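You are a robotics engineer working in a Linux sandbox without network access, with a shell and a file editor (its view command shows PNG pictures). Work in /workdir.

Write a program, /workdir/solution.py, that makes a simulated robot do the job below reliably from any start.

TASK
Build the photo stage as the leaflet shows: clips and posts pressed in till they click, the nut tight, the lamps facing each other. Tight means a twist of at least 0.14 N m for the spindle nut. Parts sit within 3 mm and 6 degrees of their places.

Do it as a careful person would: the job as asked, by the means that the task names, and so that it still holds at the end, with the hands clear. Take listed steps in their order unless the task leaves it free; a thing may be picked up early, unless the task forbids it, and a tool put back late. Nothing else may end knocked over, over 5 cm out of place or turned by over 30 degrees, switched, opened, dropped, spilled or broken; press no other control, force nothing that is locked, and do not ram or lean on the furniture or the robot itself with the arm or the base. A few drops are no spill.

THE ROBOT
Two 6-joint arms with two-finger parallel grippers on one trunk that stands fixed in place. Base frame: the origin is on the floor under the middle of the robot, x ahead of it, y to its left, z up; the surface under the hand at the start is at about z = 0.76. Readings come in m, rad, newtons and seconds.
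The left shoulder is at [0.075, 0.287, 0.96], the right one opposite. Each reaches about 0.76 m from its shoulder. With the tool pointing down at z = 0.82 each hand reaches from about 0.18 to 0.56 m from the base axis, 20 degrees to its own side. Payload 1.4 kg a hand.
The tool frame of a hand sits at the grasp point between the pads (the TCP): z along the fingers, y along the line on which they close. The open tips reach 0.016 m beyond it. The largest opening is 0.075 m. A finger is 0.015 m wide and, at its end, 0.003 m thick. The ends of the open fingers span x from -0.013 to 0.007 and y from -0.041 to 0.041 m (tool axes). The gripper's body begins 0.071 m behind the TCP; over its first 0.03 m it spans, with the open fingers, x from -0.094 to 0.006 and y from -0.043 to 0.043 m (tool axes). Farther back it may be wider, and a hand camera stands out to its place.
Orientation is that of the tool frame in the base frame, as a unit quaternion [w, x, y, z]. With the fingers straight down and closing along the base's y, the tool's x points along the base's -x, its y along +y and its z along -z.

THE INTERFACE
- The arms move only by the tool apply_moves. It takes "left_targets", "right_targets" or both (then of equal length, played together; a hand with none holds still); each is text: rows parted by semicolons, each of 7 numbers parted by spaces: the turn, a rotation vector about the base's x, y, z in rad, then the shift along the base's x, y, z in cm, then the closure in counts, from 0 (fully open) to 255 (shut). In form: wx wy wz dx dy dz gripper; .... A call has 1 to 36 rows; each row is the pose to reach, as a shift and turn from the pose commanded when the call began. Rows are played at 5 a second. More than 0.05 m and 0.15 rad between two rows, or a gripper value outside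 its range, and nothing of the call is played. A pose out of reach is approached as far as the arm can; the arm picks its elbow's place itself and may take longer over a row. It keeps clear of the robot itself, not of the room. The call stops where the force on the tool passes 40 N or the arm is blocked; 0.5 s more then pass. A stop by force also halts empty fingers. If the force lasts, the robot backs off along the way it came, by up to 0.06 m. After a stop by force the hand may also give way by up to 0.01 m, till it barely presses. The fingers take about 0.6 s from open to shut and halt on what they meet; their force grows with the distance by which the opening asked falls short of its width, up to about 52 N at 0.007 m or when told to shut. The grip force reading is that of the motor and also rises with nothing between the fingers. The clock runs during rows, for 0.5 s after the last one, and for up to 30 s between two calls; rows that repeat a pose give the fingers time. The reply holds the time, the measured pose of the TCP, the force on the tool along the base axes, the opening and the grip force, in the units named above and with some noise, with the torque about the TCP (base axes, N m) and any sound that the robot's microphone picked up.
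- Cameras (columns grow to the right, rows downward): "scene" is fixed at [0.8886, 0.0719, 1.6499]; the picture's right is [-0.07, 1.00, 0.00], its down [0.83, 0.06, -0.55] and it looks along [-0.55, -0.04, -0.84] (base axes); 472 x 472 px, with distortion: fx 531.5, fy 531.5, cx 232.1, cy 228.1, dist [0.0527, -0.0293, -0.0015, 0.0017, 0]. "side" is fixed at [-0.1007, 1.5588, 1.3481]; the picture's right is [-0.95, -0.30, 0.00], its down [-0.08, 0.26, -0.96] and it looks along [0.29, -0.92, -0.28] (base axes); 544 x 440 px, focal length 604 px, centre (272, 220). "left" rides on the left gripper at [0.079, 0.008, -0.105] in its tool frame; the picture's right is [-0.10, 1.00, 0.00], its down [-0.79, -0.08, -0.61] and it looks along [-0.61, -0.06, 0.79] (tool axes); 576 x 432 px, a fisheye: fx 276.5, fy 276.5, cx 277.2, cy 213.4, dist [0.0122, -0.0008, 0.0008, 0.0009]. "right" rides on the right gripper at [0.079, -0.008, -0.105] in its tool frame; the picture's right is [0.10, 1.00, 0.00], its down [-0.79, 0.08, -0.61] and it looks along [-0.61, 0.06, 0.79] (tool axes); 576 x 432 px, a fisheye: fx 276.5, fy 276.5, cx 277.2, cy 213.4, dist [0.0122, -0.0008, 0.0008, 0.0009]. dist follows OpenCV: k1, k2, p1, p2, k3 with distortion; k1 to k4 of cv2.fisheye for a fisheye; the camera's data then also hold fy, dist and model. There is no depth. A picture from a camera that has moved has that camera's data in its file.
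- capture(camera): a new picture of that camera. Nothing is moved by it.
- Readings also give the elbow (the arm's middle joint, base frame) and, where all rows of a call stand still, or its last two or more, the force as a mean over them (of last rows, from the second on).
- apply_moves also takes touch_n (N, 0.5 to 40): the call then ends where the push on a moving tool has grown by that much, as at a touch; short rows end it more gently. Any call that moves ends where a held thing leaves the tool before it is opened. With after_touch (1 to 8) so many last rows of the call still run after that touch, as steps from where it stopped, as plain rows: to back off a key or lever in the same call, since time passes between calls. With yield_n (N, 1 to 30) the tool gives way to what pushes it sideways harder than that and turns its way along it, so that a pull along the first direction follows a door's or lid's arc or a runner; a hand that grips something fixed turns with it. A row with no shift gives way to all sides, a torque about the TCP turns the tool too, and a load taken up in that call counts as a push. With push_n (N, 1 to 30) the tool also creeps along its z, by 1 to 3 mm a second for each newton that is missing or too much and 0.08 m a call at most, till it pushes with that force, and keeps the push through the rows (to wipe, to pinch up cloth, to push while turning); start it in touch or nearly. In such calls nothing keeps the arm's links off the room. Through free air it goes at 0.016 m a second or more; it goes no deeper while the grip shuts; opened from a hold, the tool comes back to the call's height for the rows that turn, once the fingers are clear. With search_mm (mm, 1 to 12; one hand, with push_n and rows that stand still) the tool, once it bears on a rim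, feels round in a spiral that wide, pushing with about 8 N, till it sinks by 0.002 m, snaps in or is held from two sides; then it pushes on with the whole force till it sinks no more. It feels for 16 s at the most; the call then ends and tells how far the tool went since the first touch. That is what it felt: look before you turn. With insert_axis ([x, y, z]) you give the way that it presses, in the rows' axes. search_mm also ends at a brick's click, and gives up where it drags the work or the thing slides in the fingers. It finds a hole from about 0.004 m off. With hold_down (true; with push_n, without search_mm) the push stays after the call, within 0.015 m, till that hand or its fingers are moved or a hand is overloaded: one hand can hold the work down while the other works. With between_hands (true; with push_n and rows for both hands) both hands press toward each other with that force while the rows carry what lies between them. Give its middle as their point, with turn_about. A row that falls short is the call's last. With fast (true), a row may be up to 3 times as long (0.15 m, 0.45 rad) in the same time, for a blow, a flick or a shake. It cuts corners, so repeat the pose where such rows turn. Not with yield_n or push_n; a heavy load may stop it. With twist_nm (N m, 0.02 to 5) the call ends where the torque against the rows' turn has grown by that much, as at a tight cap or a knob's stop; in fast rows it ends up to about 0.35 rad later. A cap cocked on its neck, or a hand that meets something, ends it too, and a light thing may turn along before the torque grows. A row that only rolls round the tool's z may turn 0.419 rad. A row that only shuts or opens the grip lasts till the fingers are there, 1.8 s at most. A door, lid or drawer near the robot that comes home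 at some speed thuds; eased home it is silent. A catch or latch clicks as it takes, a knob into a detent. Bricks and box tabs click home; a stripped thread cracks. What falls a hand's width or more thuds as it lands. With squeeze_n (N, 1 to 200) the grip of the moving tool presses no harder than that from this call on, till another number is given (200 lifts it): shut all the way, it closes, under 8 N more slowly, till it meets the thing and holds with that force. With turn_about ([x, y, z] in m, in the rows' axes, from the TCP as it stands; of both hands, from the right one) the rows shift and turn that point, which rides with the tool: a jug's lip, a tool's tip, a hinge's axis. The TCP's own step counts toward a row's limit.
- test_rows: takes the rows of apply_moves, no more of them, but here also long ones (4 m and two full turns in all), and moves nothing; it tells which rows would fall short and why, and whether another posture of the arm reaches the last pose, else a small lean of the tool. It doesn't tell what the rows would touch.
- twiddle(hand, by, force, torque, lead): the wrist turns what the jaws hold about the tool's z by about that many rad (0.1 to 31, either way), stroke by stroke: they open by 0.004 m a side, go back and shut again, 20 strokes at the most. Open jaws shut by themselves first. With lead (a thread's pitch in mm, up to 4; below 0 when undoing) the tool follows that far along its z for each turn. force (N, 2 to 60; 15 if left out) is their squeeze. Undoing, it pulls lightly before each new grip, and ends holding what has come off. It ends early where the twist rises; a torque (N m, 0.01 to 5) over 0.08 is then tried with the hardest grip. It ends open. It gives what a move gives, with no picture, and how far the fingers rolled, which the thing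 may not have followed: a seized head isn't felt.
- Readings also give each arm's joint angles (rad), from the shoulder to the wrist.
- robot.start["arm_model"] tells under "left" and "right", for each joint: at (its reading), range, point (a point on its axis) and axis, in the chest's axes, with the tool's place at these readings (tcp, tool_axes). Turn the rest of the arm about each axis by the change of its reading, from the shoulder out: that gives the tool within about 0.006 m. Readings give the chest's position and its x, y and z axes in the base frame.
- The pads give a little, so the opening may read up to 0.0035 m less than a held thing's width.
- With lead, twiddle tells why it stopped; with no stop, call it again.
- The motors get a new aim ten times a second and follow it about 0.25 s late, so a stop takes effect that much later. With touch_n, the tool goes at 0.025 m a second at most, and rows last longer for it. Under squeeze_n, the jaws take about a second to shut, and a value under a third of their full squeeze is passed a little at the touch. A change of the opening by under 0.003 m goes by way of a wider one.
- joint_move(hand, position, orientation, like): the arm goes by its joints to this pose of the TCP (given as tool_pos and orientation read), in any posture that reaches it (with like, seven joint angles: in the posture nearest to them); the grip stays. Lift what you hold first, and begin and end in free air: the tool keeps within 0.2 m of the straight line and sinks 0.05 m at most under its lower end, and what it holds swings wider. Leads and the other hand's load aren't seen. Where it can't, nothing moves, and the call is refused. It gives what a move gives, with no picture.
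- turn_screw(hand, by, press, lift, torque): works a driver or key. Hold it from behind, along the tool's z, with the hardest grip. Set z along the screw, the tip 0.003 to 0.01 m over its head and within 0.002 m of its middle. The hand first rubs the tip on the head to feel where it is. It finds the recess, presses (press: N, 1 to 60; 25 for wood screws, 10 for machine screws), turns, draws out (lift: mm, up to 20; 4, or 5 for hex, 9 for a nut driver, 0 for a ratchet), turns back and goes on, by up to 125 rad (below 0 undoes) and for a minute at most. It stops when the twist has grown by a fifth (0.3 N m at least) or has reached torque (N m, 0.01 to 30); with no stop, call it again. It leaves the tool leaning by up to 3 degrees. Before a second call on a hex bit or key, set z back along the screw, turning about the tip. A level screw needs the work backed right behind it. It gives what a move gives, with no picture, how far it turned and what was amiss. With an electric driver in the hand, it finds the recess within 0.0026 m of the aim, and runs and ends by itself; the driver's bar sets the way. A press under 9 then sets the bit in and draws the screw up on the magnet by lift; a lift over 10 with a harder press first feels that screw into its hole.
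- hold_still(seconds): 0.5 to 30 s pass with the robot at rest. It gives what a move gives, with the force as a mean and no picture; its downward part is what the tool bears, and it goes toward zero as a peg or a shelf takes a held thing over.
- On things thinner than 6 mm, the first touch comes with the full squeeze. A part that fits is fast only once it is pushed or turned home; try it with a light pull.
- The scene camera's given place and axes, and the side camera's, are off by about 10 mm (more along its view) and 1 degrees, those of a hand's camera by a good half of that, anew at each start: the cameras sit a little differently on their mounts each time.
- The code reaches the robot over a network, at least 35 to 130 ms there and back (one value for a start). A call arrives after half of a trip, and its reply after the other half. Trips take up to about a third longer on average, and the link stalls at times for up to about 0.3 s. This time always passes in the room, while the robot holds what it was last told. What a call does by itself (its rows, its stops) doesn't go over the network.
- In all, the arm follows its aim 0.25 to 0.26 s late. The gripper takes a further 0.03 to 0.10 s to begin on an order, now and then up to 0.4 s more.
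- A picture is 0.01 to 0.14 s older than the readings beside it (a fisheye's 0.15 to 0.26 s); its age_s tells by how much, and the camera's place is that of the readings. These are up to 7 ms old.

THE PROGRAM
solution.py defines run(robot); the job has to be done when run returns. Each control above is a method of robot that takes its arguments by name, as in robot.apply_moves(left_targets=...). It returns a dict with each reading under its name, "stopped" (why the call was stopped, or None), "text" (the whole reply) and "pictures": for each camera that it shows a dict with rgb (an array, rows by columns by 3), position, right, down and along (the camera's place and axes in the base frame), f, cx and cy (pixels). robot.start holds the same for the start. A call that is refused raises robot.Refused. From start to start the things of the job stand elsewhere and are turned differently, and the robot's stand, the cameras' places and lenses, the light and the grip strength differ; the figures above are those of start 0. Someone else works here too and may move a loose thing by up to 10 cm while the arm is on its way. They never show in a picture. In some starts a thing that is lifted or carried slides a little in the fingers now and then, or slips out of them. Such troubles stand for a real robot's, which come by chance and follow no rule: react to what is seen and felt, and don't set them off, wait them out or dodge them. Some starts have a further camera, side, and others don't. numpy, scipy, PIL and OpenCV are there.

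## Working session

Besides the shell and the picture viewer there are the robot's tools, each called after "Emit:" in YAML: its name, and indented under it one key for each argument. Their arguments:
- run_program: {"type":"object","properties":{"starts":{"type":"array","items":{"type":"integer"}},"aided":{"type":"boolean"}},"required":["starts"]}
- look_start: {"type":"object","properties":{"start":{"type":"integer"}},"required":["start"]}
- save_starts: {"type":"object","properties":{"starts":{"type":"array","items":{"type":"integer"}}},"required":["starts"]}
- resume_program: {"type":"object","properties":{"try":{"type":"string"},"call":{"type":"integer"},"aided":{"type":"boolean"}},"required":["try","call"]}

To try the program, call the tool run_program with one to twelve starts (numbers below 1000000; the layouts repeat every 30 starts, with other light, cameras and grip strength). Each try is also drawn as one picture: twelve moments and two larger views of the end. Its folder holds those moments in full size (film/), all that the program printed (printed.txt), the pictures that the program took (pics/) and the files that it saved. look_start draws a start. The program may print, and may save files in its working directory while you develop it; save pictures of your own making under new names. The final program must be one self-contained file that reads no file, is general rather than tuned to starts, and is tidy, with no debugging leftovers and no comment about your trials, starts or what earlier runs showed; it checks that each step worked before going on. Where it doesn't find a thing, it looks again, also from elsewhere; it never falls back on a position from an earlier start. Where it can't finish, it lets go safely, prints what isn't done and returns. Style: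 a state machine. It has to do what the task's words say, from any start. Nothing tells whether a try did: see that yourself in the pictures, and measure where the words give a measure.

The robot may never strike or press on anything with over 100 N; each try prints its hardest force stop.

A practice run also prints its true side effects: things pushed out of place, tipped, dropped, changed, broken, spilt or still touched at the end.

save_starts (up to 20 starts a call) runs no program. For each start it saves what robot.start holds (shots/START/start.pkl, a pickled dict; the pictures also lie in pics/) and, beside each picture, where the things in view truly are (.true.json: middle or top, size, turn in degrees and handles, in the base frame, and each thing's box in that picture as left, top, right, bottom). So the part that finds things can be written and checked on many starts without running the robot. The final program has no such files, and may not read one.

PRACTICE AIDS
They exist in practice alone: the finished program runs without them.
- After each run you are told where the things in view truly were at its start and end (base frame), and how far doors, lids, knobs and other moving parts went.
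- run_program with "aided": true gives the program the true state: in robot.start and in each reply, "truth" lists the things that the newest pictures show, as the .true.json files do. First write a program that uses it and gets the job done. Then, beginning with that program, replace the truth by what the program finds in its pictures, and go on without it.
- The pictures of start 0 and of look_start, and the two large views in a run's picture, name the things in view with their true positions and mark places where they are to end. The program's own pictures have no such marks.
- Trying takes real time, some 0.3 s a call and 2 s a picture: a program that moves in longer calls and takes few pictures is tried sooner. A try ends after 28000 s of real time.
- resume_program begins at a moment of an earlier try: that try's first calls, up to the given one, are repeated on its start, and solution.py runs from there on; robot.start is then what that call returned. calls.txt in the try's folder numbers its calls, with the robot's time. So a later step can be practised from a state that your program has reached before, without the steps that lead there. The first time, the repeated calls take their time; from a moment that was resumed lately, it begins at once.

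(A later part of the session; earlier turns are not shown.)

```bash
cd /workdir; cat src/body.py src/skills.py
```

```text
# ---------------------------------------------------------------- moving and looking

class Lost(Trouble):
    """A part is not where it was thought to be."""


class Bumped(Trouble):
    """A hand has met something on its way."""


def park_pose(hand):
    return tool_pose([0.28, 0.47 * SIDE[hand], 1.05], 0.6 * SIDE[hand], 0.4)


class Body:
    """The robot with what it knows: free moves, exact moves and pictures."""

    def __init__(self, robot):
        self.robot = robot
        self.arms = {hand: Arm(robot, hand) for hand in HANDS}
        for hand in HANDS:
            self.arms[hand].mate = self.arms[OTHER[hand]]
        self.world = World(self.arms)
        self.chance = np.random.default_rng(0)
        self.berth = 0.025

    def load(self, hand):
        return next((t for t in self.world.things if t.found and t.parent == hand), None)

    def lost(self, thing, how):
        """Forgets a thing but for where it was last, and gives the trouble to raise."""
        self.world.put(thing, None, self.world.pose(thing), spread(30, 30, 50, 50))
        thing.found = False
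        return Lost('the %s %s' % (thing.name, how))

    def check_hold(self, hand):
        if self.load(hand) and self.arms[hand].width < EMPTY:
            raise self.lost(self.load(hand), 'has left the %s hand' % hand)

    def joints_for(self, hand, T):
        q = self.world.joints_for(hand, T)
        if leeway(q) < -0.04:
            raise Trouble('out of reach of the %s hand' % hand)
        return q

    def travel(self, hand, q, width=None, polite=True):
        """Goes to joint angles by a free way, and opens to a width: at the end, if there is little room at the start.
        Politely, the other hand first makes room."""
        arm, room = self.arms[hand], Room(self.world, hand)
        early = width and room.clearance(arm.q, width) > min(0.015, room.clearance(arm.q, arm.width) - 0.001)
        if polite:
            self.make_room(hand, [q])
        for _ in range(3):
            goals = self.way_to(hand, q, max(arm.width, width if early else 0), polite)
            done = arm.follow(goals, counts(width) if early else None)
            self.world.age()
            self.check_hold(hand)
            if done:
                self.check_arrival(hand, goals)
                break
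            self.back_off(hand)
        if gap(forward(hand, arm.q), forward(hand, q))[0] > 0.025:
            raise Trouble('the %s hand was stopped on its way' % hand)
        if width and not early:
            arm.open_to(width)

    def way_to(self, hand, q, width, polite):
        """The joint angles, row by row, of a free way that slows down at its corners."""
        start = self.arms[hand].q
        way = Room(self.world, hand).route(start, q, width, self.berth)
        if way is None and polite:
            self.park(OTHER[hand])
            way = Room(self.world, hand).route(start, q, width, self.berth)
        if way is None:
            raise Trouble('no free way for the %s hand' % hand)
        goals = []
        for a, b in zip(way, way[1:]):
            n = int(np.abs((b - a) * [0.5, 0.5, 0.45, 0.25, 0.2, 0.2]).max() / 0.026) + 2
            goals += [a + (b - a) * (0.5 - 0.5 * np.cos(np.pi * (i + 1) / n)) for i in range(n)]
        return goals

    def check_arrival(self, hand, goals):
        """Takes any strain off an arm that has gone through these goals; if it was held up, it goes back along them."""
        arm = self.arms[hand]
        if np.abs(arm.strain).max() < 0.02:
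            return
        force = np.linalg.norm(arm.reply[hand + '_wrist_force'])
        arm.ease()
        away = np.array([np.dot(gap(forward(hand, q), forward(hand, arm.q)), (1, 0.1)) for q in goals])
        if force > 7 or away[-1] > 0.02:
            back = [goals[k] for k in range(away.argmin(), -1, -1) if away[k] < 0.07]
            arm.follow([arm.q] + back)
            self.berth = min(self.berth + 0.01, 0.045)
            raise Bumped('the %s hand has met something on its way' % hand)

    def back_off(self, hand):
        """Takes a short step to where there is most room."""
        arm, room = self.arms[hand], Room(self.world, hand)
        steps = [q for q in arm.q + 0.07 * (self.chance.normal(0, 1, (80, 6)) + 0.5 * RAISE) if leeway(q) > 0]
        margin = min(room.clearance(arm.q, arm.width), 0.01) - 0.001
        for q in sorted(steps, key=lambda q: -room.clearance(q, arm.width, far=0.1))[:5]:
            if room.all_along(arm.q, q, lambda q: room.clearance(q, arm.width) >= margin):
                arm.follow(list(np.linspace(arm.q, q, 5)[1:]))
                break

    def travel_to(self, hand, T, width=None, polite=True):
        self.travel(hand, self.joints_for(hand, T), width, polite)

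    def travel_over(self, hand, T, least):
        """Goes to some way over a pose, and by a little more where the arm is long enough."""
        heights = [h for h in least + np.array([0.018, 0.012, 0.006])
                   if leeway(self.world.joints_for(hand, shifted(T, h * UP))) > 0.03]
        self.travel_to(hand, shifted(T, max(heights, default=least) * UP))

    def park(self, hand):
        if gap(self.world.tool(hand), park_pose(hand))[0] > 0.05:
            self.travel_to(hand, park_pose(hand), polite=False)

    def make_room(self, hand, postures):
        """Parks the other hand if it is near any of these postures."""
        room = Room(self.world, hand)
        if any(arms_gap(room.balls(hand, q, self.world.rough_tool(hand, q), OPENING, room.load), room.other) < 0.035
               for q in postures):
            self.park(OTHER[hand])

    def glide(self, hand, T, step=0.012):
        """Moves a tool along a straight line."""
        start = self.world.tool(hand)
        far, turn = gap(start, T)
        n = int(max(far / step, turn / 0.06)) + 2
        done = self.arms[hand].follow([self.joints_for(hand, between(start, T, 0.5 - 0.5 * np.cos(np.pi * (i + 1) / n)))
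                                       for i in range(n)])
        self.world.age()
        self.check_hold(hand)
        return done

    def reach(self, hand, T, within=0.0018):
        """Glides to a pose, and aims beyond it by a miss that keeps coming back; gives the miss that is left."""
        beyond = miss = np.zeros(3)
        for _ in range(5):
            self.glide(hand, shifted(T, beyond), 0.008)
            last, miss = miss, self.miss(hand, T, (0, 0, 0.008))[3:]
            if np.linalg.norm(miss) < within or np.abs(self.arms[hand].strain * STIFFNESS).max() > 2.0:
                break
            if unit(last) @ unit(miss) > 0.6:
                beyond = np.clip(beyond + 0.8 * miss, -0.006, 0.006)
        return np.linalg.norm(miss)

    def touch_down(self, hand, T):
        """Lowers a hand to T, where it or its load is to meet what lies under it."""
        for beyond in (0.002, 0.005):
            self.glide(hand, shifted(T, -beyond * UP), 0.006)
            if self.miss(hand, T, (0, 0, 0.012))[5] > -0.0008:
                break

    def lift(self, hand, height):
        """Raises a tool straight up, by less where the arm is too short."""
        T = self.world.tool(hand)
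        for h in np.arange(height, 0.004, -0.005):
            if leeway(self.world.joints_for(hand, shifted(T, h * UP))) > -0.02:
                return self.glide(hand, shifted(T, h * UP), 0.009)
        return self.dip(hand, -height)

    def miss(self, hand, T, point):
        """The nudge that would take a tool to the pose T, about a point that rides with it."""
        return offset(T @ pose(None, point), self.world.tool(hand) @ pose(None, point))

    def slopes(self, hand, point, q=None):
        q = (self.arms[hand].q if q is None else q) + self.world.errors[hand][OFFSETS]
        return jacobian(hand, q, apply(forward(hand, q), point))

    def foresee(self, hand, T, point):
        """The miss and the slopes that there will be once the shoulder has dipped a point to its height in T."""
        world, q = self.world, self.arms[hand].q.copy()
        start = inv(world.rough_tool(hand, q)) @ world.tool(hand) @ pose(None, point)
        for _ in range(3):
            e, J = offset(T @ pose(None, point), world.rough_tool(hand, q) @ start), self.slopes(hand, point, q)
            q[1] += e[5] / J[5, 1]
        return e, J

    def line_up(self, hand, T, point, within, turn_matters=True):
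        """Sets the other joints so that a dip of the shoulder brings the tool to T; gives the miss that is left."""
        arm = self.arms[hand]
        weights = 1 / np.array([0.025, 0.025, 0.012 if turn_matters else 0.2, within, within, within])
        arm.ease()
        for attempt in range(10):
            e, J = self.foresee(hand, T, point)
            if np.linalg.norm(e * weights) < 1.1 + 0.08 * attempt or attempt == 9:
                break
            choices = []
            for joints in itertools.product((0, 1), (1,), (0, 1), (0, 1), (0, 1), (0, 1)):
                k, dq = np.flatnonzero(joints), np.zeros(6)
                dq[k] = np.linalg.lstsq((J * weights[:, None])[:, k], e * weights, rcond=None)[0]
                cost = np.linalg.norm((J @ dq - e) * weights) + np.dot(joints, [0.7, 0, 1.0, 0.25, 0.15, 0.1])
                choices += [(cost, dq, np.array(joints, bool) & (np.arange(6) != 1))] if len(k) > 1 else []
            _, dq, joints = min(choices, key=lambda choice: choice[0])
            sinks = -(J[5] * joints) @ dq
            if sinks > 0.002 and -self.miss(hand, T, point)[5] - sinks < 0.009:
                arm.dip(sinks / J[5, 1], 0.01)
            arm.swing(arm.q + dq, joints)
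            self.check_hold(hand)
        self.world.age()
        return np.linalg.norm(e[3:])

    def dip(self, hand, depth, point=(0, 0, 0)):
        """Lowers a point on the shoulder's arc (or raises it, for a depth below zero)."""
        lever = -self.slopes(hand, point)[5, 1]
        done = self.arms[hand].dip(depth / lever, 0.003 / lever)
        self.check_hold(hand)
        return done

    def push(self, hand, point, force, travel=0.0, wiggle=0.0, rows=5):
        """Presses a point down with a force and along some way, while the wrist may wiggle it."""
        arm, J, T = self.arms[hand], self.slopes(hand, point), self.world.tool(hand)
        ends = [self.world.joints_for(hand, shifted(T, -d * UP)) for d in (0, max(travel, 0.001))]
        way = np.zeros(6) if ends[0] is None or ends[1] is None else (ends[1] - ends[0]) / max(travel, 0.001)
        ahead, back = arm.band(arm.q)
        goal = arm.q + np.where(way > 0, ahead, -back) * np.minimum(np.abs(way), 1) - J[5] * force / STIFFNESS
        aims = []
        for i in range(1, rows + 1):
            phase, fade = i * np.pi / 3, min(1, i / 2, (rows - i) / 3)
            shake = wiggle * fade * np.array([0, 0, 0, 0.02 * np.cos(phase), 0.016 * np.sin(phase), 0.016 * np.cos(phase / 2)])
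            aims.append(arm.aim + (goal - arm.aim) * min(1, i / 3) + way * travel * min(1, i / (rows - 1)) + shake)
        done = arm.send(aims)
        self.check_hold(hand)
        return done

    def look(self, hand):
        """A picture from a hand at rest, with where its camera and both hands were."""
        arm = self.arms[hand]
        for _ in range(4):
            before = arm.q
            arm.rest(1)
            if np.abs(arm.q - before).max() < 0.0025:
                break
        self.world.age()
        self.check_hold(hand)
        view = View(self.robot.capture(camera=hand)['pictures'][hand])
        view.hand = hand
        self.place(view)
        return view

    def place(self, view):
        view.cam, view.hands = self.world.camera(view.hand), self.world.bodies()[:2]
        view.free = uncovered(view)


# ---------------------------------------------------------------- handling parts

GRIP_FORCE = 40
SLIDE = np.diag(np.r_[np.radians([0.7, 4, 0.7]), 0.003, 0.0003, 0.003] ** 2)


def nearest_turn(kind, P, wanted):
    """The pose that looks the same as P and is nearest to a wanted one."""
    if not kind.round:
        return min((P @ turn for turn in kind.turns), key=lambda T: gap(T, wanted)[1])
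    M = (inv(P) @ wanted)[:3, :3]
    return P @ pose(rz(np.arctan2(M[1, 0] - M[0, 1], M[0, 0] + M[1, 1])))


class Handler(Finder):
    """Takes parts, passes them on and puts them down."""

    def present_grasp(self, thing):
        return Grasp(inv(thing.T), self.grasp.point, self.grasp.width, self.grasp.cost, self.grasp.flat, self.grasp.rough)

    def close_on(self, thing, hand, grasp):
        """Shuts the fingers, which square the part up and centre it; if they have it, notes it as held."""
        world, arm = self.world, self.arms[hand]
        T = inv(world.tool(hand)) @ world.pose(thing)
        arm.shut(GRIP_FORCE / 2 if grasp.rough else GRIP_FORCE)
        under, over = (0.5 * grasp.width, 0.004) if grasp.rough else (0.005, 0.002)
        if not max(grasp.width - under, EMPTY) < arm.width < grasp.width + over:
            return False
        R = rot(np.cross(T[:3, :3] @ grasp.T[:3, 1], [0, 1, 0])) @ T[:3, :3]
        cov = np.diag(np.r_[np.radians([1, 2, 1]), 0.0012, 0.0004, 0.0012] ** 2)
        world.put(thing, hand, pose(R, apply(T, grasp.point) * [1, 0, 1] - R @ grasp.point), about(cov, -R @ grasp.point))
        self.grasp = grasp
        return True

    def inspect(self, view, thing):
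        """Takes in a thing from a close picture before it is grasped."""
        if thing.parent is None:
            self.world.loosen(thing, spread(0.4, 2, 1.5, 0.4))
        if not self.observe(view, thing, spread(2, 7, 5, 1)):
            raise self.lost(thing, 'is not where it was')

    def grip(self, thing, option):
        """Goes over a part, looks, and closes on it; gives False where the look calls for another grasp."""
        world, hand, arm = self.world, option.hand, self.arms[option.hand]
        grasp = option.grasp.turned(inv(world.pose(thing)) @ option.pose)
        before = world.pose(thing)
        self.make_room(hand, [self.joints_for(hand, before @ grasp.T)])
        q = self.joints_for(hand, shifted(before @ grasp.T, LIFT * UP))
        self.travel(hand, q, OPENING if Room(world, hand, other=False).clearance(q, OPENING) > 0.008 else grasp.opening)
        self.inspect(self.look(hand), thing)
        grasp = grasp.turned(inv(world.pose(thing)) @ nearest_turn(thing.kind, world.pose(thing), before))
        T = world.pose(thing) @ grasp.T
        far, turn = gap(T, option.pose @ option.grasp.T)
        if far > 0.007 or turn > 0.12:
            return False
        arm.open_to(grasp.opening)
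        there = self.reach(hand, shifted(T, 0.006 * UP) if grasp.flat else T) < 0.006
        if there and grasp.flat:
            self.touch_down(hand, T)
        if not (there and self.close_on(thing, hand, grasp)):
            arm.open_to(grasp.opening)
            world.loosen(thing, spread(2, 5, 3, 1))
            raise Trouble('the %s hand did not get the %s' % (hand, thing.name))
        return True

    def look_at_load(self, view, thing):
        """Takes in a held part, which may have slid in the fingers or swung round between them."""
        held, pivot = thing.T, apply(thing.T, self.grasp.point)
        best, swung = 1.2 * self.world.match(view, thing, move=4 * self.slide(thing)).score + 0.02, held
        for angle in np.radians([-45, -30, -15, 15, 30, 45]):
            thing.T = pose(ry(angle), pivot - ry(angle) @ pivot) @ held
            match = self.world.match(view, thing, move=self.slide(thing))
            if match.quality > 0.6 and match.count > 40 and match.score > best:
                best, swung = match.score, thing.T
        thing.T = swung
        self.world.loosen(thing, self.slide(thing) / (16 if swung is held else 1))
        return self.observe(view, thing, 4 * self.slide(thing))

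    def slide(self, thing):
        return about(SLIDE, -thing.T[:3, :3] @ self.grasp.point)

    def let_go(self, thing, parent, T, cov):
        hand = thing.parent
        self.arms[hand].ease()
        self.arms[hand].open_to(self.grasp.opening)
        self.world.put(thing, parent, T, cov)
        self.lift(hand, LIFT)

    def put_down(self, thing, P):
        """Sets a held part down; a roughly held one has turned in the fingers, and has to be looked for anew."""
        world, hand = self.world, thing.parent
        self.make_room(hand, [self.joints_for(hand, P @ inv(thing.T))])
        self.travel_over(hand, P @ inv(thing.T), 0.022)
        if not self.grasp.rough:
            self.look_at_load(self.look(hand), thing)
        if self.reach(hand, shifted(P, 0.007 * UP) @ inv(thing.T), 0.003) > 0.009:
            raise Trouble('something lies where the %s was to be put down' % thing.name)
        self.touch_down(hand, P @ inv(thing.T))
        self.let_go(thing, None, pose(P[:3, :3], np.r_[world.pose(thing)[:2, 3], P[2, 3]]), spread(0.5, 3, 2, 0.5))
        thing.found = not self.grasp.rough

    def set_aside(self, thing):
        """Puts a held part down just as it is held, on a free place if one is in reach."""
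        world, hand, P = self.world, thing.parent, self.world.pose(thing)
        foot = np.r_[apply(P, thing.kind.middle)[:2], apply(P, thing.kind.skin)[:, 2].min()]
        for spot in Planner(world, thing, self.board).spots():
            if leeway(world.joints_for(hand, shifted(P, spot - foot) @ inv(thing.T))) > 0.03:
                return self.put_down(thing, shifted(P, spot - foot))
        for _ in range(12):
            height = world.tool(hand)[2, 3]
            self.push(hand, (0, 0, 0), 2, 0.012)
            if world.tool(hand)[2, 3] > height - 0.004:
                break
        self.let_go(thing, None, world.pose(thing), spread(10, 10, 10, 10))

    def shove(self, thing, start, end):
        """Shoves a part nearer with the shut fingertips; it then has to be looked for anew."""
        world, hand = self.world, start.hand
        T, way = start.pose @ start.grasp.T, end.pose[:3, 3] - start.pose[:3, 3]
        self.make_room(hand, [self.joints_for(hand, T)])
        self.travel_to(hand, shifted(T, LIFT * UP), 0.04)
        self.inspect(self.look(hand), thing)
        T = shifted(T, apply(world.pose(thing), thing.kind.middle) - apply(start.pose, thing.kind.middle))
        self.arms[hand].open_to(0.0)
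        if self.reach(hand, T) < 0.006:
            self.glide(hand, shifted(T, way), 0.004)
            self.glide(hand, shifted(T, 0.9 * way))
        self.lift(hand, LIFT)
        thing.T, thing.found = end.pose, False

    def hand_over(self, thing, option):
        world, giver, taker, grasp = self.world, thing.parent, option.hand, option.grasp
        self.travel_to(giver, option.pose @ inv(thing.T))
        self.look_at_load(self.look(giver), thing)
        self.travel_to(taker, backed(world.pose(thing) @ grasp.T, 0.045), grasp.opening, polite=False)
        seen = self.look_at_load(self.look(taker), thing)
        self.reach(taker, backed(world.pose(thing) @ grasp.T, 0.036))
        seen |= self.look_at_load(self.look(taker), thing)
        T, given = world.pose(thing) @ grasp.T, self.grasp
        if not (seen and self.reach(taker, T, 0.0015) < 0.004 and self.close_on(thing, taker, grasp)):
            self.arms[taker].open_to(grasp.opening)
            self.glide(taker, backed(T, 0.05))
            raise Trouble('the %s hand did not get the %s' % (taker, thing.name))
        self.arms[giver].open_to(given.opening)
        self.glide(giver, backed(world.tool(giver), 0.04))
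        self.check_hold(taker)
```

```bash
cd /workdir; cat src/fitter.py src/seats.py
```

```text
# ---------------------------------------------------------------- fitting parts into their seats

# how far aside (mm) a part is set down at each try, and before which tries it is looked at
PECKS = ((0, 0), (0, 0), (1.5, 0), (-1.5, 0), (0, 1.5), (0, -1.5), (0, 0), (2, 2), (-2, -2), (2, -2), (-2, 2))
LOOKS = (0, 1, 6)


class Fitter(Handler):
    """Brings held parts into their seats, and looks how they sit."""

    def __init__(self, robot):
        super().__init__(robot)
        self.swerve = {'left': 0.0003, 'right': 0.0009}

    def host(self, step):
        return step.host.thing if step.host else self.base

    def goal(self, step):
        return self.world.pose(self.host(step)) @ step.seat

    def height(self, step):
        """How far a part is above its seat."""
        return (inv(self.goal(step)) @ self.world.pose(step.thing))[2, 3]

    def tool_at(self, step, height):
        """The pose of the tool at which the held part is at some height over its seat."""
        return shifted(self.world.pose(self.host(step)) @ step.turned, height * UP) @ inv(step.thing.T)

    def hover_pose(self, step):
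        """The pose from which a dip of the shoulder brings the held part to the mouth of its seat."""
        hand = step.thing.parent
        q = self.joints_for(hand, self.tool_at(step, step.entry))
        up = q + np.eye(6)[1] * step.hover / jacobian(hand, q)[5, 1]
        return self.world.rough_tool(hand, up) @ inv(self.world.rough_tool(hand, q)) @ self.tool_at(step, step.entry)

    def sight_stage(self, view, step):
        seen = self.observe(view, self.base, spread(0.05, 3, 4, 0.2))
        for mark in step.marks:
            self.observe(view, mark.thing, spread(0.3, 8, 0.2, 0.3) if mark.name == 'lamp' else None)
        return seen

    def sight(self, step, hands):
        """Looks at a held part and its seat; where the base doesn't show, it is looked for."""
        thing, seen, held = step.thing, False, step.thing.T
        for hand in hands:
            view = self.look(hand)
            self.look_at_load(view, thing)
            seen |= self.sight_stage(view, step)
        if gap(thing.T, held)[1] > 0.2 and self.height(step) > step.entry / 2:
            raise Trouble('the %s has swung round in the fingers' % step.title)
        if not seen and len(hands) > 1:
            self.world.loosen(self.base, spread(0, 15, 50, 0))
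            self.lift(thing.parent, 0.06)
            self.find_base(OTHER[thing.parent])
            raise Trouble('the base was not where it had been')

    def watch(self, hand, step):
        """Brings a camera to see a held part and its seat from another side than the holder's camera does."""
        world, holder, thing = self.world, OTHER[hand], step.thing
        point = self.goal(step)[:3, 3] + step.entry * UP
        room, own = Room(world, hand), unit(world.camera(holder)[:3, 3] - point)
        marks = np.concatenate([apply(world.pose(thing), thing.kind.skin[::len(thing.kind.skin) // 20 + 1]),
                                point + self.chance.normal(0, 0.004, (12, 3)) * [1, 1, 0]])
        hiding = [(finger_solids(round(self.arms[holder].width * 1000)), world.tool(holder))] + self.standing()
        views = []
        for q, T in viewpoints(world, hand, point + 0.01 * UP, 0.14, 0.4, self.chance, 1500, (-0.3, 1.1), 0.5):
            eye, over = (T @ MOUNTS[hand])[:3, 3], np.abs(apply(inv(self.board.T), T[:3, 3])[:2]) < (0.17, 0.32)
            way, far = unit(eye - point), np.linalg.norm(eye - point)
            if T[2, 3] > (0.84 if over.all() else 0.92):
                views.append((6 * far + abs(way @ own) + way[2] + 0.1 * np.abs(q - self.arms[hand].q).sum(), q, eye))
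        best = None
        for cost, q, eye in sorted(views, key=lambda view: view[0])[:400]:
            if best and cost > best[0]:
                break
            if room.clearance(q, OPENING, far=0.035) > 0.03:
                rays, far = unit(marks - eye), np.linalg.norm(marks - eye, axis=1)
                along = np.clip(rays @ (room.other[:, :3] - eye).T, 0, far[:, None])
                aside = np.linalg.norm(eye + along[..., None] * rays[:, None] - room.other[:, :3], axis=-1)
                cost += 3 * np.mean((cast(hiding, eye, rays)[0] < far - 0.012) | (aside < room.other[:, 3]).any(1))
                best = (cost, q) if not best or cost < best[0] else best
        if best is None or room.route(self.arms[hand].q, best[1], OPENING, self.berth) is None:
            return False
        self.travel(hand, best[1], OPENING, polite=False)
        return True

    def check_room(self, step):
        """Makes sure that the hand, as it now holds the part, can bring it all the way home."""
        hand = step.thing.parent
        room = Room(self.world, hand, [step.thing], False)
        for height in (step.entry, 0.006 if self.grasp.flat else 0.0025):
            T = self.tool_at(step, height)
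            if room.clearance(self.joints_for(hand, T), self.grasp.width, T) < -0.001:
                raise Trouble('the %s has slid too far in the fingers' % step.title)

    def insert(self, step):
        """Lines a held part up with its seat by two cameras, and tries until it has gone in."""
        world, thing = self.world, step.thing
        hand, arm = thing.parent, self.arms[thing.parent]
        world.loosen(self.base, spread(0, 0.2, 0.4, 0))
        self.make_room(hand, [self.joints_for(hand, T) for T in (self.hover_pose(step), self.tool_at(step, 0))])
        self.travel_over(hand, self.hover_pose(step), 0.008)
        arm.ease()
        self.sight(step, [hand])
        self.glide(hand, self.hover_pose(step))
        hands = [hand] + [OTHER[hand]] * self.watch(OTHER[hand], step)
        misses = 0
        for attempt, aside in enumerate(PECKS):
            if attempt in LOOKS or misses:
                self.aim_at(step, (0, 0), 0.001)
                self.sight(step, hands)
                self.check_room(step)
            misses = (misses + 1) * (self.aim_at(step, aside, 0.0004) > 0.003)
            if misses > 1:
                raise Trouble('the %s cannot be lined up with its seat' % step.title)
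            if misses:
                continue
            arm.heard = []
            self.land(step, aside)
            if self.start_thread(step) if step.fix == 'screw' else self.enter(step) and self.slide_home(step):
                return self.centre(step, hands) if thing.name == 'backdrop' else None
            if abs(self.height(step) - step.entry) < 0.004 and step.fix != 'screw':
                world.note_height(thing, self.host(step), step.entry - 0.0003 - self.height(step))
            arm.ease()
            if self.height(step) < step.entry - 0.004:
                self.lift(hand, step.entry + 0.002 - self.height(step))
            self.dip(hand, self.height(step) - step.entry - step.hover, thing.T[:3, 3])
        raise Trouble('the %s does not go into its seat' % step.title)

    def mouth(self, step, aside):
        """The pose of the tool at which the held part is at the mouth of its seat, and some mm aside."""
        return shifted(self.tool_at(step, step.entry), np.r_[aside, 0] / 1000)

    def across(self, hand):
        return rz(self.arms[hand].q[0])[:, 1]

    def land(self, step, aside):
        """Dips a part onto its seat, and learns how far the arm swerves across its own plane as it does so."""
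        hand, point = step.thing.parent, step.thing.T[:3, 3]
        self.dip(hand, self.height(step) - step.entry + 0.005, point)
        miss = self.miss(hand, self.mouth(step, aside), point)[3:] @ self.across(hand)
        self.swerve[hand] = np.clip(self.swerve[hand] - 0.35 * np.clip(miss, -0.0012, 0.0012), -0.002, 0.002)

    def aim_at(self, step, aside, within):
        thing = step.thing
        hand, point = thing.parent, thing.T[:3, 3]
        T = shifted(self.mouth(step, aside), -self.swerve[hand] * self.across(hand))
        e = self.foresee(hand, T, point)[0]
        astray = abs(self.height(step) - step.entry - step.hover - 0.003) > 0.01
        if astray or np.linalg.norm(e[3:]) > 0.005 or np.linalg.norm(e[:3]) > 0.06:
            self.glide(hand, self.hover_pose(step))
        return self.line_up(hand, T, point, within, not thing.kind.round)

    def enter(self, step):
        """Wiggles a part that has met the rim; tells whether it is past it."""
        for force, wiggle in ((2, 1.5), (4, 3)):
            if self.height(step) > step.entry - 0.0045:
                self.push(step.thing.parent, step.thing.T[:3, 3], force, 0.003, wiggle, 12)
        return self.height(step) < step.entry - 0.0045

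    def slide_home(self, step):
        """Pushes a part on till it stops; gives False where it has gone past its seat, or stuck at the mouth."""
        hand, point = step.thing.parent, step.thing.T[:3, 3]
        stuck, height = 0, self.height(step)
        while stuck < 4 and not (step.fix == 'click' and self.arms[hand].clicked()):
            self.push(hand, point, (2, 4, 7, 10)[stuck], np.clip(height + 0.002, 0.002, 0.012), min(1.5 * stuck, 2.5),
                      12 if stuck else 6)
            moved, height = height - self.height(step), self.height(step)
            if height < -0.005:
                return False
            if moved < 0.0015:
                if height < 0.002 and step.fix != 'click':
                    break
                stuck += 1
        return height < step.entry - 0.007 or self.arms[hand].clicked()

    def centre(self, step, hands):
        """Slides a card along its clips to the middle, and stands it upright."""
        hand = step.thing.parent
        for _ in range(4):
            self.arms[hand].ease()
            self.sight(step, hands)
            along, across, _ = self.goal(step)[:3, :3].T
            turn, miss = self.miss(hand, self.tool_at(step, 0), step.thing.T[:3, 3]).reshape(2, 3)
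            if abs(miss @ along) < 0.001 and abs(turn @ along) < 0.013:
                break
            self.reach(hand, shifted(self.tool_at(step, 0.0005), -(miss @ across) * across), 0.0008)
        if self.height(step) > 0.0012:
            self.dip(hand, self.height(step) + 0.001, step.thing.T[:3, 3])

    def release(self, step):
        self.let_go(step.thing, self.host(step), step.place, spread(0.8, 2.5, 0.3, 1.5))

    def press_top(self, step):
        """Presses on a part's top with the fingertips, harder and harder; tells whether it has clicked."""
        world, thing = self.world, step.thing
        planner = Planner(world, thing, self.board)
        options = planner.options(planner.alike(world.pose(thing)), 0.03, pokes_of(thing.kind))
        if not options:
            return False
        hand, poke = options[0].hand, options[0].grasp.turned(inv(world.pose(thing)) @ options[0].pose)
        arm, tip = self.arms[hand], apply(inv(poke.T), poke.point)
        self.make_room(hand, [self.joints_for(hand, options[0].pose @ options[0].grasp.T)])
        self.travel_to(hand, shifted(world.pose(thing) @ poke.T, 0.025 * UP), 0.04)
        view = self.look(hand)
        self.sight_stage(view, step)
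        self.observe(view, thing)
        arm.open_to(poke.width)
        self.reach(hand, shifted(world.pose(thing) @ poke.T, 0.008 * UP), 0.001)
        arm.heard = []
        for force, travel in ((3, 0.008), (8, 0.002), (13, 0.002), (18, 0.002)):
            if not arm.clicked() and self.miss(hand, world.pose(thing) @ poke.T, tip)[5] < 0.006:
                self.push(hand, tip, force, travel, 0.0, 6)
        arm.ease()
        self.lift(hand, 0.03)
        return arm.clicked()

    def set_right(self, step):
        """Turns a lamp on its post, or stands a leaning card upright; gives the hand that went to do it."""
        thing = step.thing
        planner = Planner(self.world, thing, self.board, step.troubles)
        options = planner.starts()
        if not options:
            raise Trouble('the %s is out of reach' % step.title)
        if self.grip(thing, options[0]):
            self.reach(thing.parent, self.tool_at(step, 0), 0.001)
            self.release(step)
            step.rightings += 1
        return options[0].hand

    def examine(self, step, views):
        """Takes in a seated part from pictures; tells whether any showed it."""
        seen = False
        for view in views:
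            self.sight_stage(view, step)
            seen |= self.observe(view, step.thing, spread(2, 8, 3 if step.name == 'backdrop' else 0.5, 6))
        return seen

    def fault(self, step):
        """What is amiss with a seated part: 'place', 'turn' or None."""
        kind, P = step.thing.kind, self.world.pose(step.thing)
        seat = nearest_turn(kind, self.goal(step), P)
        e, aside = offset(P, seat), np.linalg.norm((apply(P, kind.middle) - apply(seat, kind.middle))[:2])
        if e[5] > 0.0027 or np.linalg.norm(e[3:5]) > 0.0023 or np.linalg.norm(e[:2]) > 0.08:
            return 'place'
        if step.name == 'backdrop':
            return 'turn' if aside > (0.0021 if step.rightings < 3 else 0.0029) else None
        return 'place' if aside > 0.0029 else 'turn' if step.name == 'lamp' and abs(e[2]) > 0.05 else None


# ---------------------------------------------------------------- the nut

NOTCH = 0.05
# how far (rad) the wrist's roll is held back beyond its friction: 0.001 stands for 0.01 N m
SNUG, ENOUGH, TIGHT = 0.021, 0.023, 0.031
# how far (rad) the nut surely runs free on its thread, and how far it is turned at the most
FREE_RUN, LONGEST_RUN = 35, 80


class NutFitter(Fitter):
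    """Starts the nut on its thread, runs it down stroke by stroke, and tightens it."""

    def __init__(self, robot):
        super().__init__(robot)
        self.run_down = 0.0

    def arcs(self, hand, P, G, width, yaws):
        """The runs of yaws, clockwise, through which a hand can turn the nut at P with the grasp G."""
        room = Room(self.world, hand, [t for t in self.world.things if t.name in ('nut', 'platter')], False)

        def free(yaw):
            T = P @ pose(rz(yaw)) @ G
            q, over = (self.world.joints_for(hand, shifted(T, h * UP), False) for h in (0, 0.03))
            return leeway(q) > 0.07 and leeway(over) > 0.01 and room.clearance(q, width, T, 0.01) > 0.008

        return [list(run) for ok, run in itertools.groupby(yaws, free) if ok]

    def circle(self, hand, P, G, yaws, sink=0.0):
        return [self.joints_for(hand, shifted(P, -sink * i / len(yaws) * UP) @ pose(rz(yaw)) @ G) for i, yaw in enumerate(yaws)]

    def start_thread(self, step):
        """Turns the nut, which lies on the spindle, and tries with a light pull whether the thread has caught."""
        world, nut = self.world, step.thing
        hand, arm, G = nut.parent, self.arms[nut.parent], inv(nut.T)
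        self.push(hand, nut.T[:3, 3], 3, 0.002, 1.2, 9)
        arm.ease()
        P = world.pose(nut)
        arcs = self.arcs(hand, P, G, self.grasp.width, np.arange(0, -2.05, -0.1))
        if abs(self.height(step) - step.entry) > 0.006 or not arcs or arcs[0][0] < 0:
            return False
        goals = self.circle(hand, P, G, arcs[0], 0.0015)
        self.make_room(hand, goals)
        arm.send(arm.lead(goals))
        arm.ease()
        height = self.height(step)
        self.dip(hand, -0.009, nut.T[:3, 3])
        self.run_down = -arcs[0][-1]
        return self.height(step) < height + 0.005

    def best_stroke(self, step):
        """The hand, the grasp and the yaws of the longest stroke."""
        strokes = []
        for hand, grasp in itertools.product(HANDS, grasps_of('nut')):
            if -0.1 < grasp.T[0, 2] < 0.5:
                G = shifted(grasp.T, 0.003 * UP)
                strokes += [(hand, G, arc) for arc in self.arcs(hand, self.goal(step), G, 0.046, np.arange(6.3, -6.3, -0.1))]
        if not strokes:
            raise Trouble('the spindle is out of reach')
        hand, G, arc = max(strokes, key=lambda stroke: min(len(stroke[2]), 40) - 25 * stroke[1][0, 2] ** 2)
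        return hand, G, np.arange(arc[0], max(arc[-1], arc[0] - 4.2), -NOTCH)

    def held_back(self, arm):
        return arm.q[5] - arm.aim[5] - arm.band(arm.q)[1, 5]

    def pinch(self, hand, P, G, force):
        """Shuts the fingers on the nut: higher where they meet the platter's hub, lower where they meet nothing."""
        arm = self.arms[hand]
        for _ in range(4):
            self.reach(hand, P @ G)
            arm.shut(force)
            if 0.02 < arm.width < 0.03:
                return P
            P = shifted(P, (0.002 if arm.width > 0.025 else -0.003) * UP)
            arm.open_to(0.046)
        raise Trouble('the fingers did not get the nut')

    def stroke(self, hand, P, G, yaws):
        """Grips the nut and turns it till the arc ends or the twist has risen; gives the turn and the last twist.
        While it should run free, the grip is so light that it slips rather than turn the base."""
        arm, free = self.arms[hand], int((FREE_RUN - self.run_down) / NOTCH)
        P = self.pinch(hand, P, pose(rz(yaws[0])) @ G, 14 if free > 0 else GRIP_FORCE)
        goals, k, twist = self.circle(hand, P, G, yaws, 0.0006), 0, 0.0
        while k < min(len(goals) - 1, free if free > 0 else 99) and twist < SNUG:
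            k, last = min(min(k + 36, free) if free > 0 else k + 3, len(goals) - 1), k
            aims = arm.lead(goals[k:last:-2][::-1])
            arm.send(aims + aims[-1:])
            twist = self.held_back(arm)
        if twist >= SNUG and free <= 0:
            rate = (goals[k] - goals[k - 1]) / NOTCH
            for _ in range(8):
                if twist < TIGHT:
                    arm.send([arm.aim + rate * 0.025 * s for s in (0.5, 1, 1)])
                    twist = self.held_back(arm)
        arm.ease()
        arm.open_to(0.046)
        self.run_down += k * NOTCH
        return k * NOTCH, twist

    def tighten(self, step):
        """Turns the nut until two grips in a row find it tight; gives the hand that did it."""
        hand, G, yaws = self.best_stroke(step)
        world, arm, tight = self.world, self.arms[hand], 0
        self.park(OTHER[hand])
        self.travel_to(hand, shifted(self.goal(step), 0.03 * UP) @ pose(rz(yaws[0])) @ G, 0.046)
        for count in range(40):
            if count % 4 == 0 or tight:
                world.loosen(self.base, spread(0, 2 if tight else 0.3, 1.0, 0))
                self.sight_stage(self.look(hand), step)
            careful = self.run_down > FREE_RUN - NOTCH
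            P = shifted(self.goal(step), np.interp(self.run_down, (0, FREE_RUN), (0.006, 0.001)) * UP)
            turn, twist = self.stroke(hand, P, G, yaws)
            tight = (careful and twist >= ENOUGH) * (1 + tight * (turn < 0.5))
            if tight == 2 or self.run_down > LONGEST_RUN:
                break
            back = yaws[:round(turn / NOTCH) + 1:2][::-1]
            arm.follow(self.circle(hand, shifted(P, 0.007 * UP), G, back))
        self.lift(hand, LIFT)
        world.loosen(self.base, spread(0, 3, 2, 0))
        if tight < 2:
            raise Trouble('the nut does not get tight')
        return hand


# ---------------------------------------------------------------- the job, as the leaflet shows it

class Step:
    """A part and its seat: the step whose part carries it (else the base), its pose there (mm, degrees),
    how far it slides in, from how high over that it is lined up, how it is made fast, and what is to be seen beside it."""

    def __init__(self, title, name, host, point, yaw, entry, hover=14, fix=None, marks=()):
        self.title, self.name, self.host, self.fix, self.marks = title, name, host, fix, marks
        self.seat = self.turned = pose(rz(np.radians(yaw)), np.array(point) / 1000)
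        self.entry, self.hover, self.rise = entry / 1000, hover / 1000, (entry + hover + 10) / 1000
        self.thing, self.done, self.troubles, self.moves, self.rightings = None, False, 0, 0, 0

    @property
    def place(self):
        """The pose of the seated part; a round one counts as not turned."""
        return self.seat if KINDS[self.name].round else self.turned


def leaflet_steps():
    ring = Step('bearing ring', 'ring', None, SPINDLE + (0,), 0, 36.6)
    platter = Step('platter', 'platter', None, SPINDLE + (10,), 0, 26.6)
    nut = Step('spindle nut', 'nut', None, SPINDLE + (27,), 0, 7.5, 16, fix='screw', marks=[platter])
    plinth = Step('plinth', 'plinth', None, SPINDLE + (15,), 0, 12, 24, marks=[platter])
    clips = [Step(side + ' clip', 'clip', None, at + (-11,), 90, 11, fix='click') for side, at in zip(HANDS, CLIP_SOCKETS)]
    posts = [Step(side + ' post', 'post', None, at + (-13,), 0, 13, fix='click') for side, at in zip(HANDS, POST_SOCKETS)]
    lamps = [Step(side + ' lamp', 'lamp', post, (0, 0, 73.3), -90 * SIDE[side], 11.7, marks=[post])
             for side, post in zip(HANDS, posts)]
    filters = [Step(name + ' filter', name, lamp, (13.6, 0, 2.9), 0, 33.1, marks=[lamp])
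               for name, lamp in zip(('orange', 'blue'), lamps)]
    backdrop = Step('backdrop', 'backdrop', None, (CLIP_SOCKETS[0][0], 0, 5.8), 90, 17.2, marks=clips)
    return [ring, platter, nut, plinth] + clips + posts + lamps + filters + [backdrop]
```

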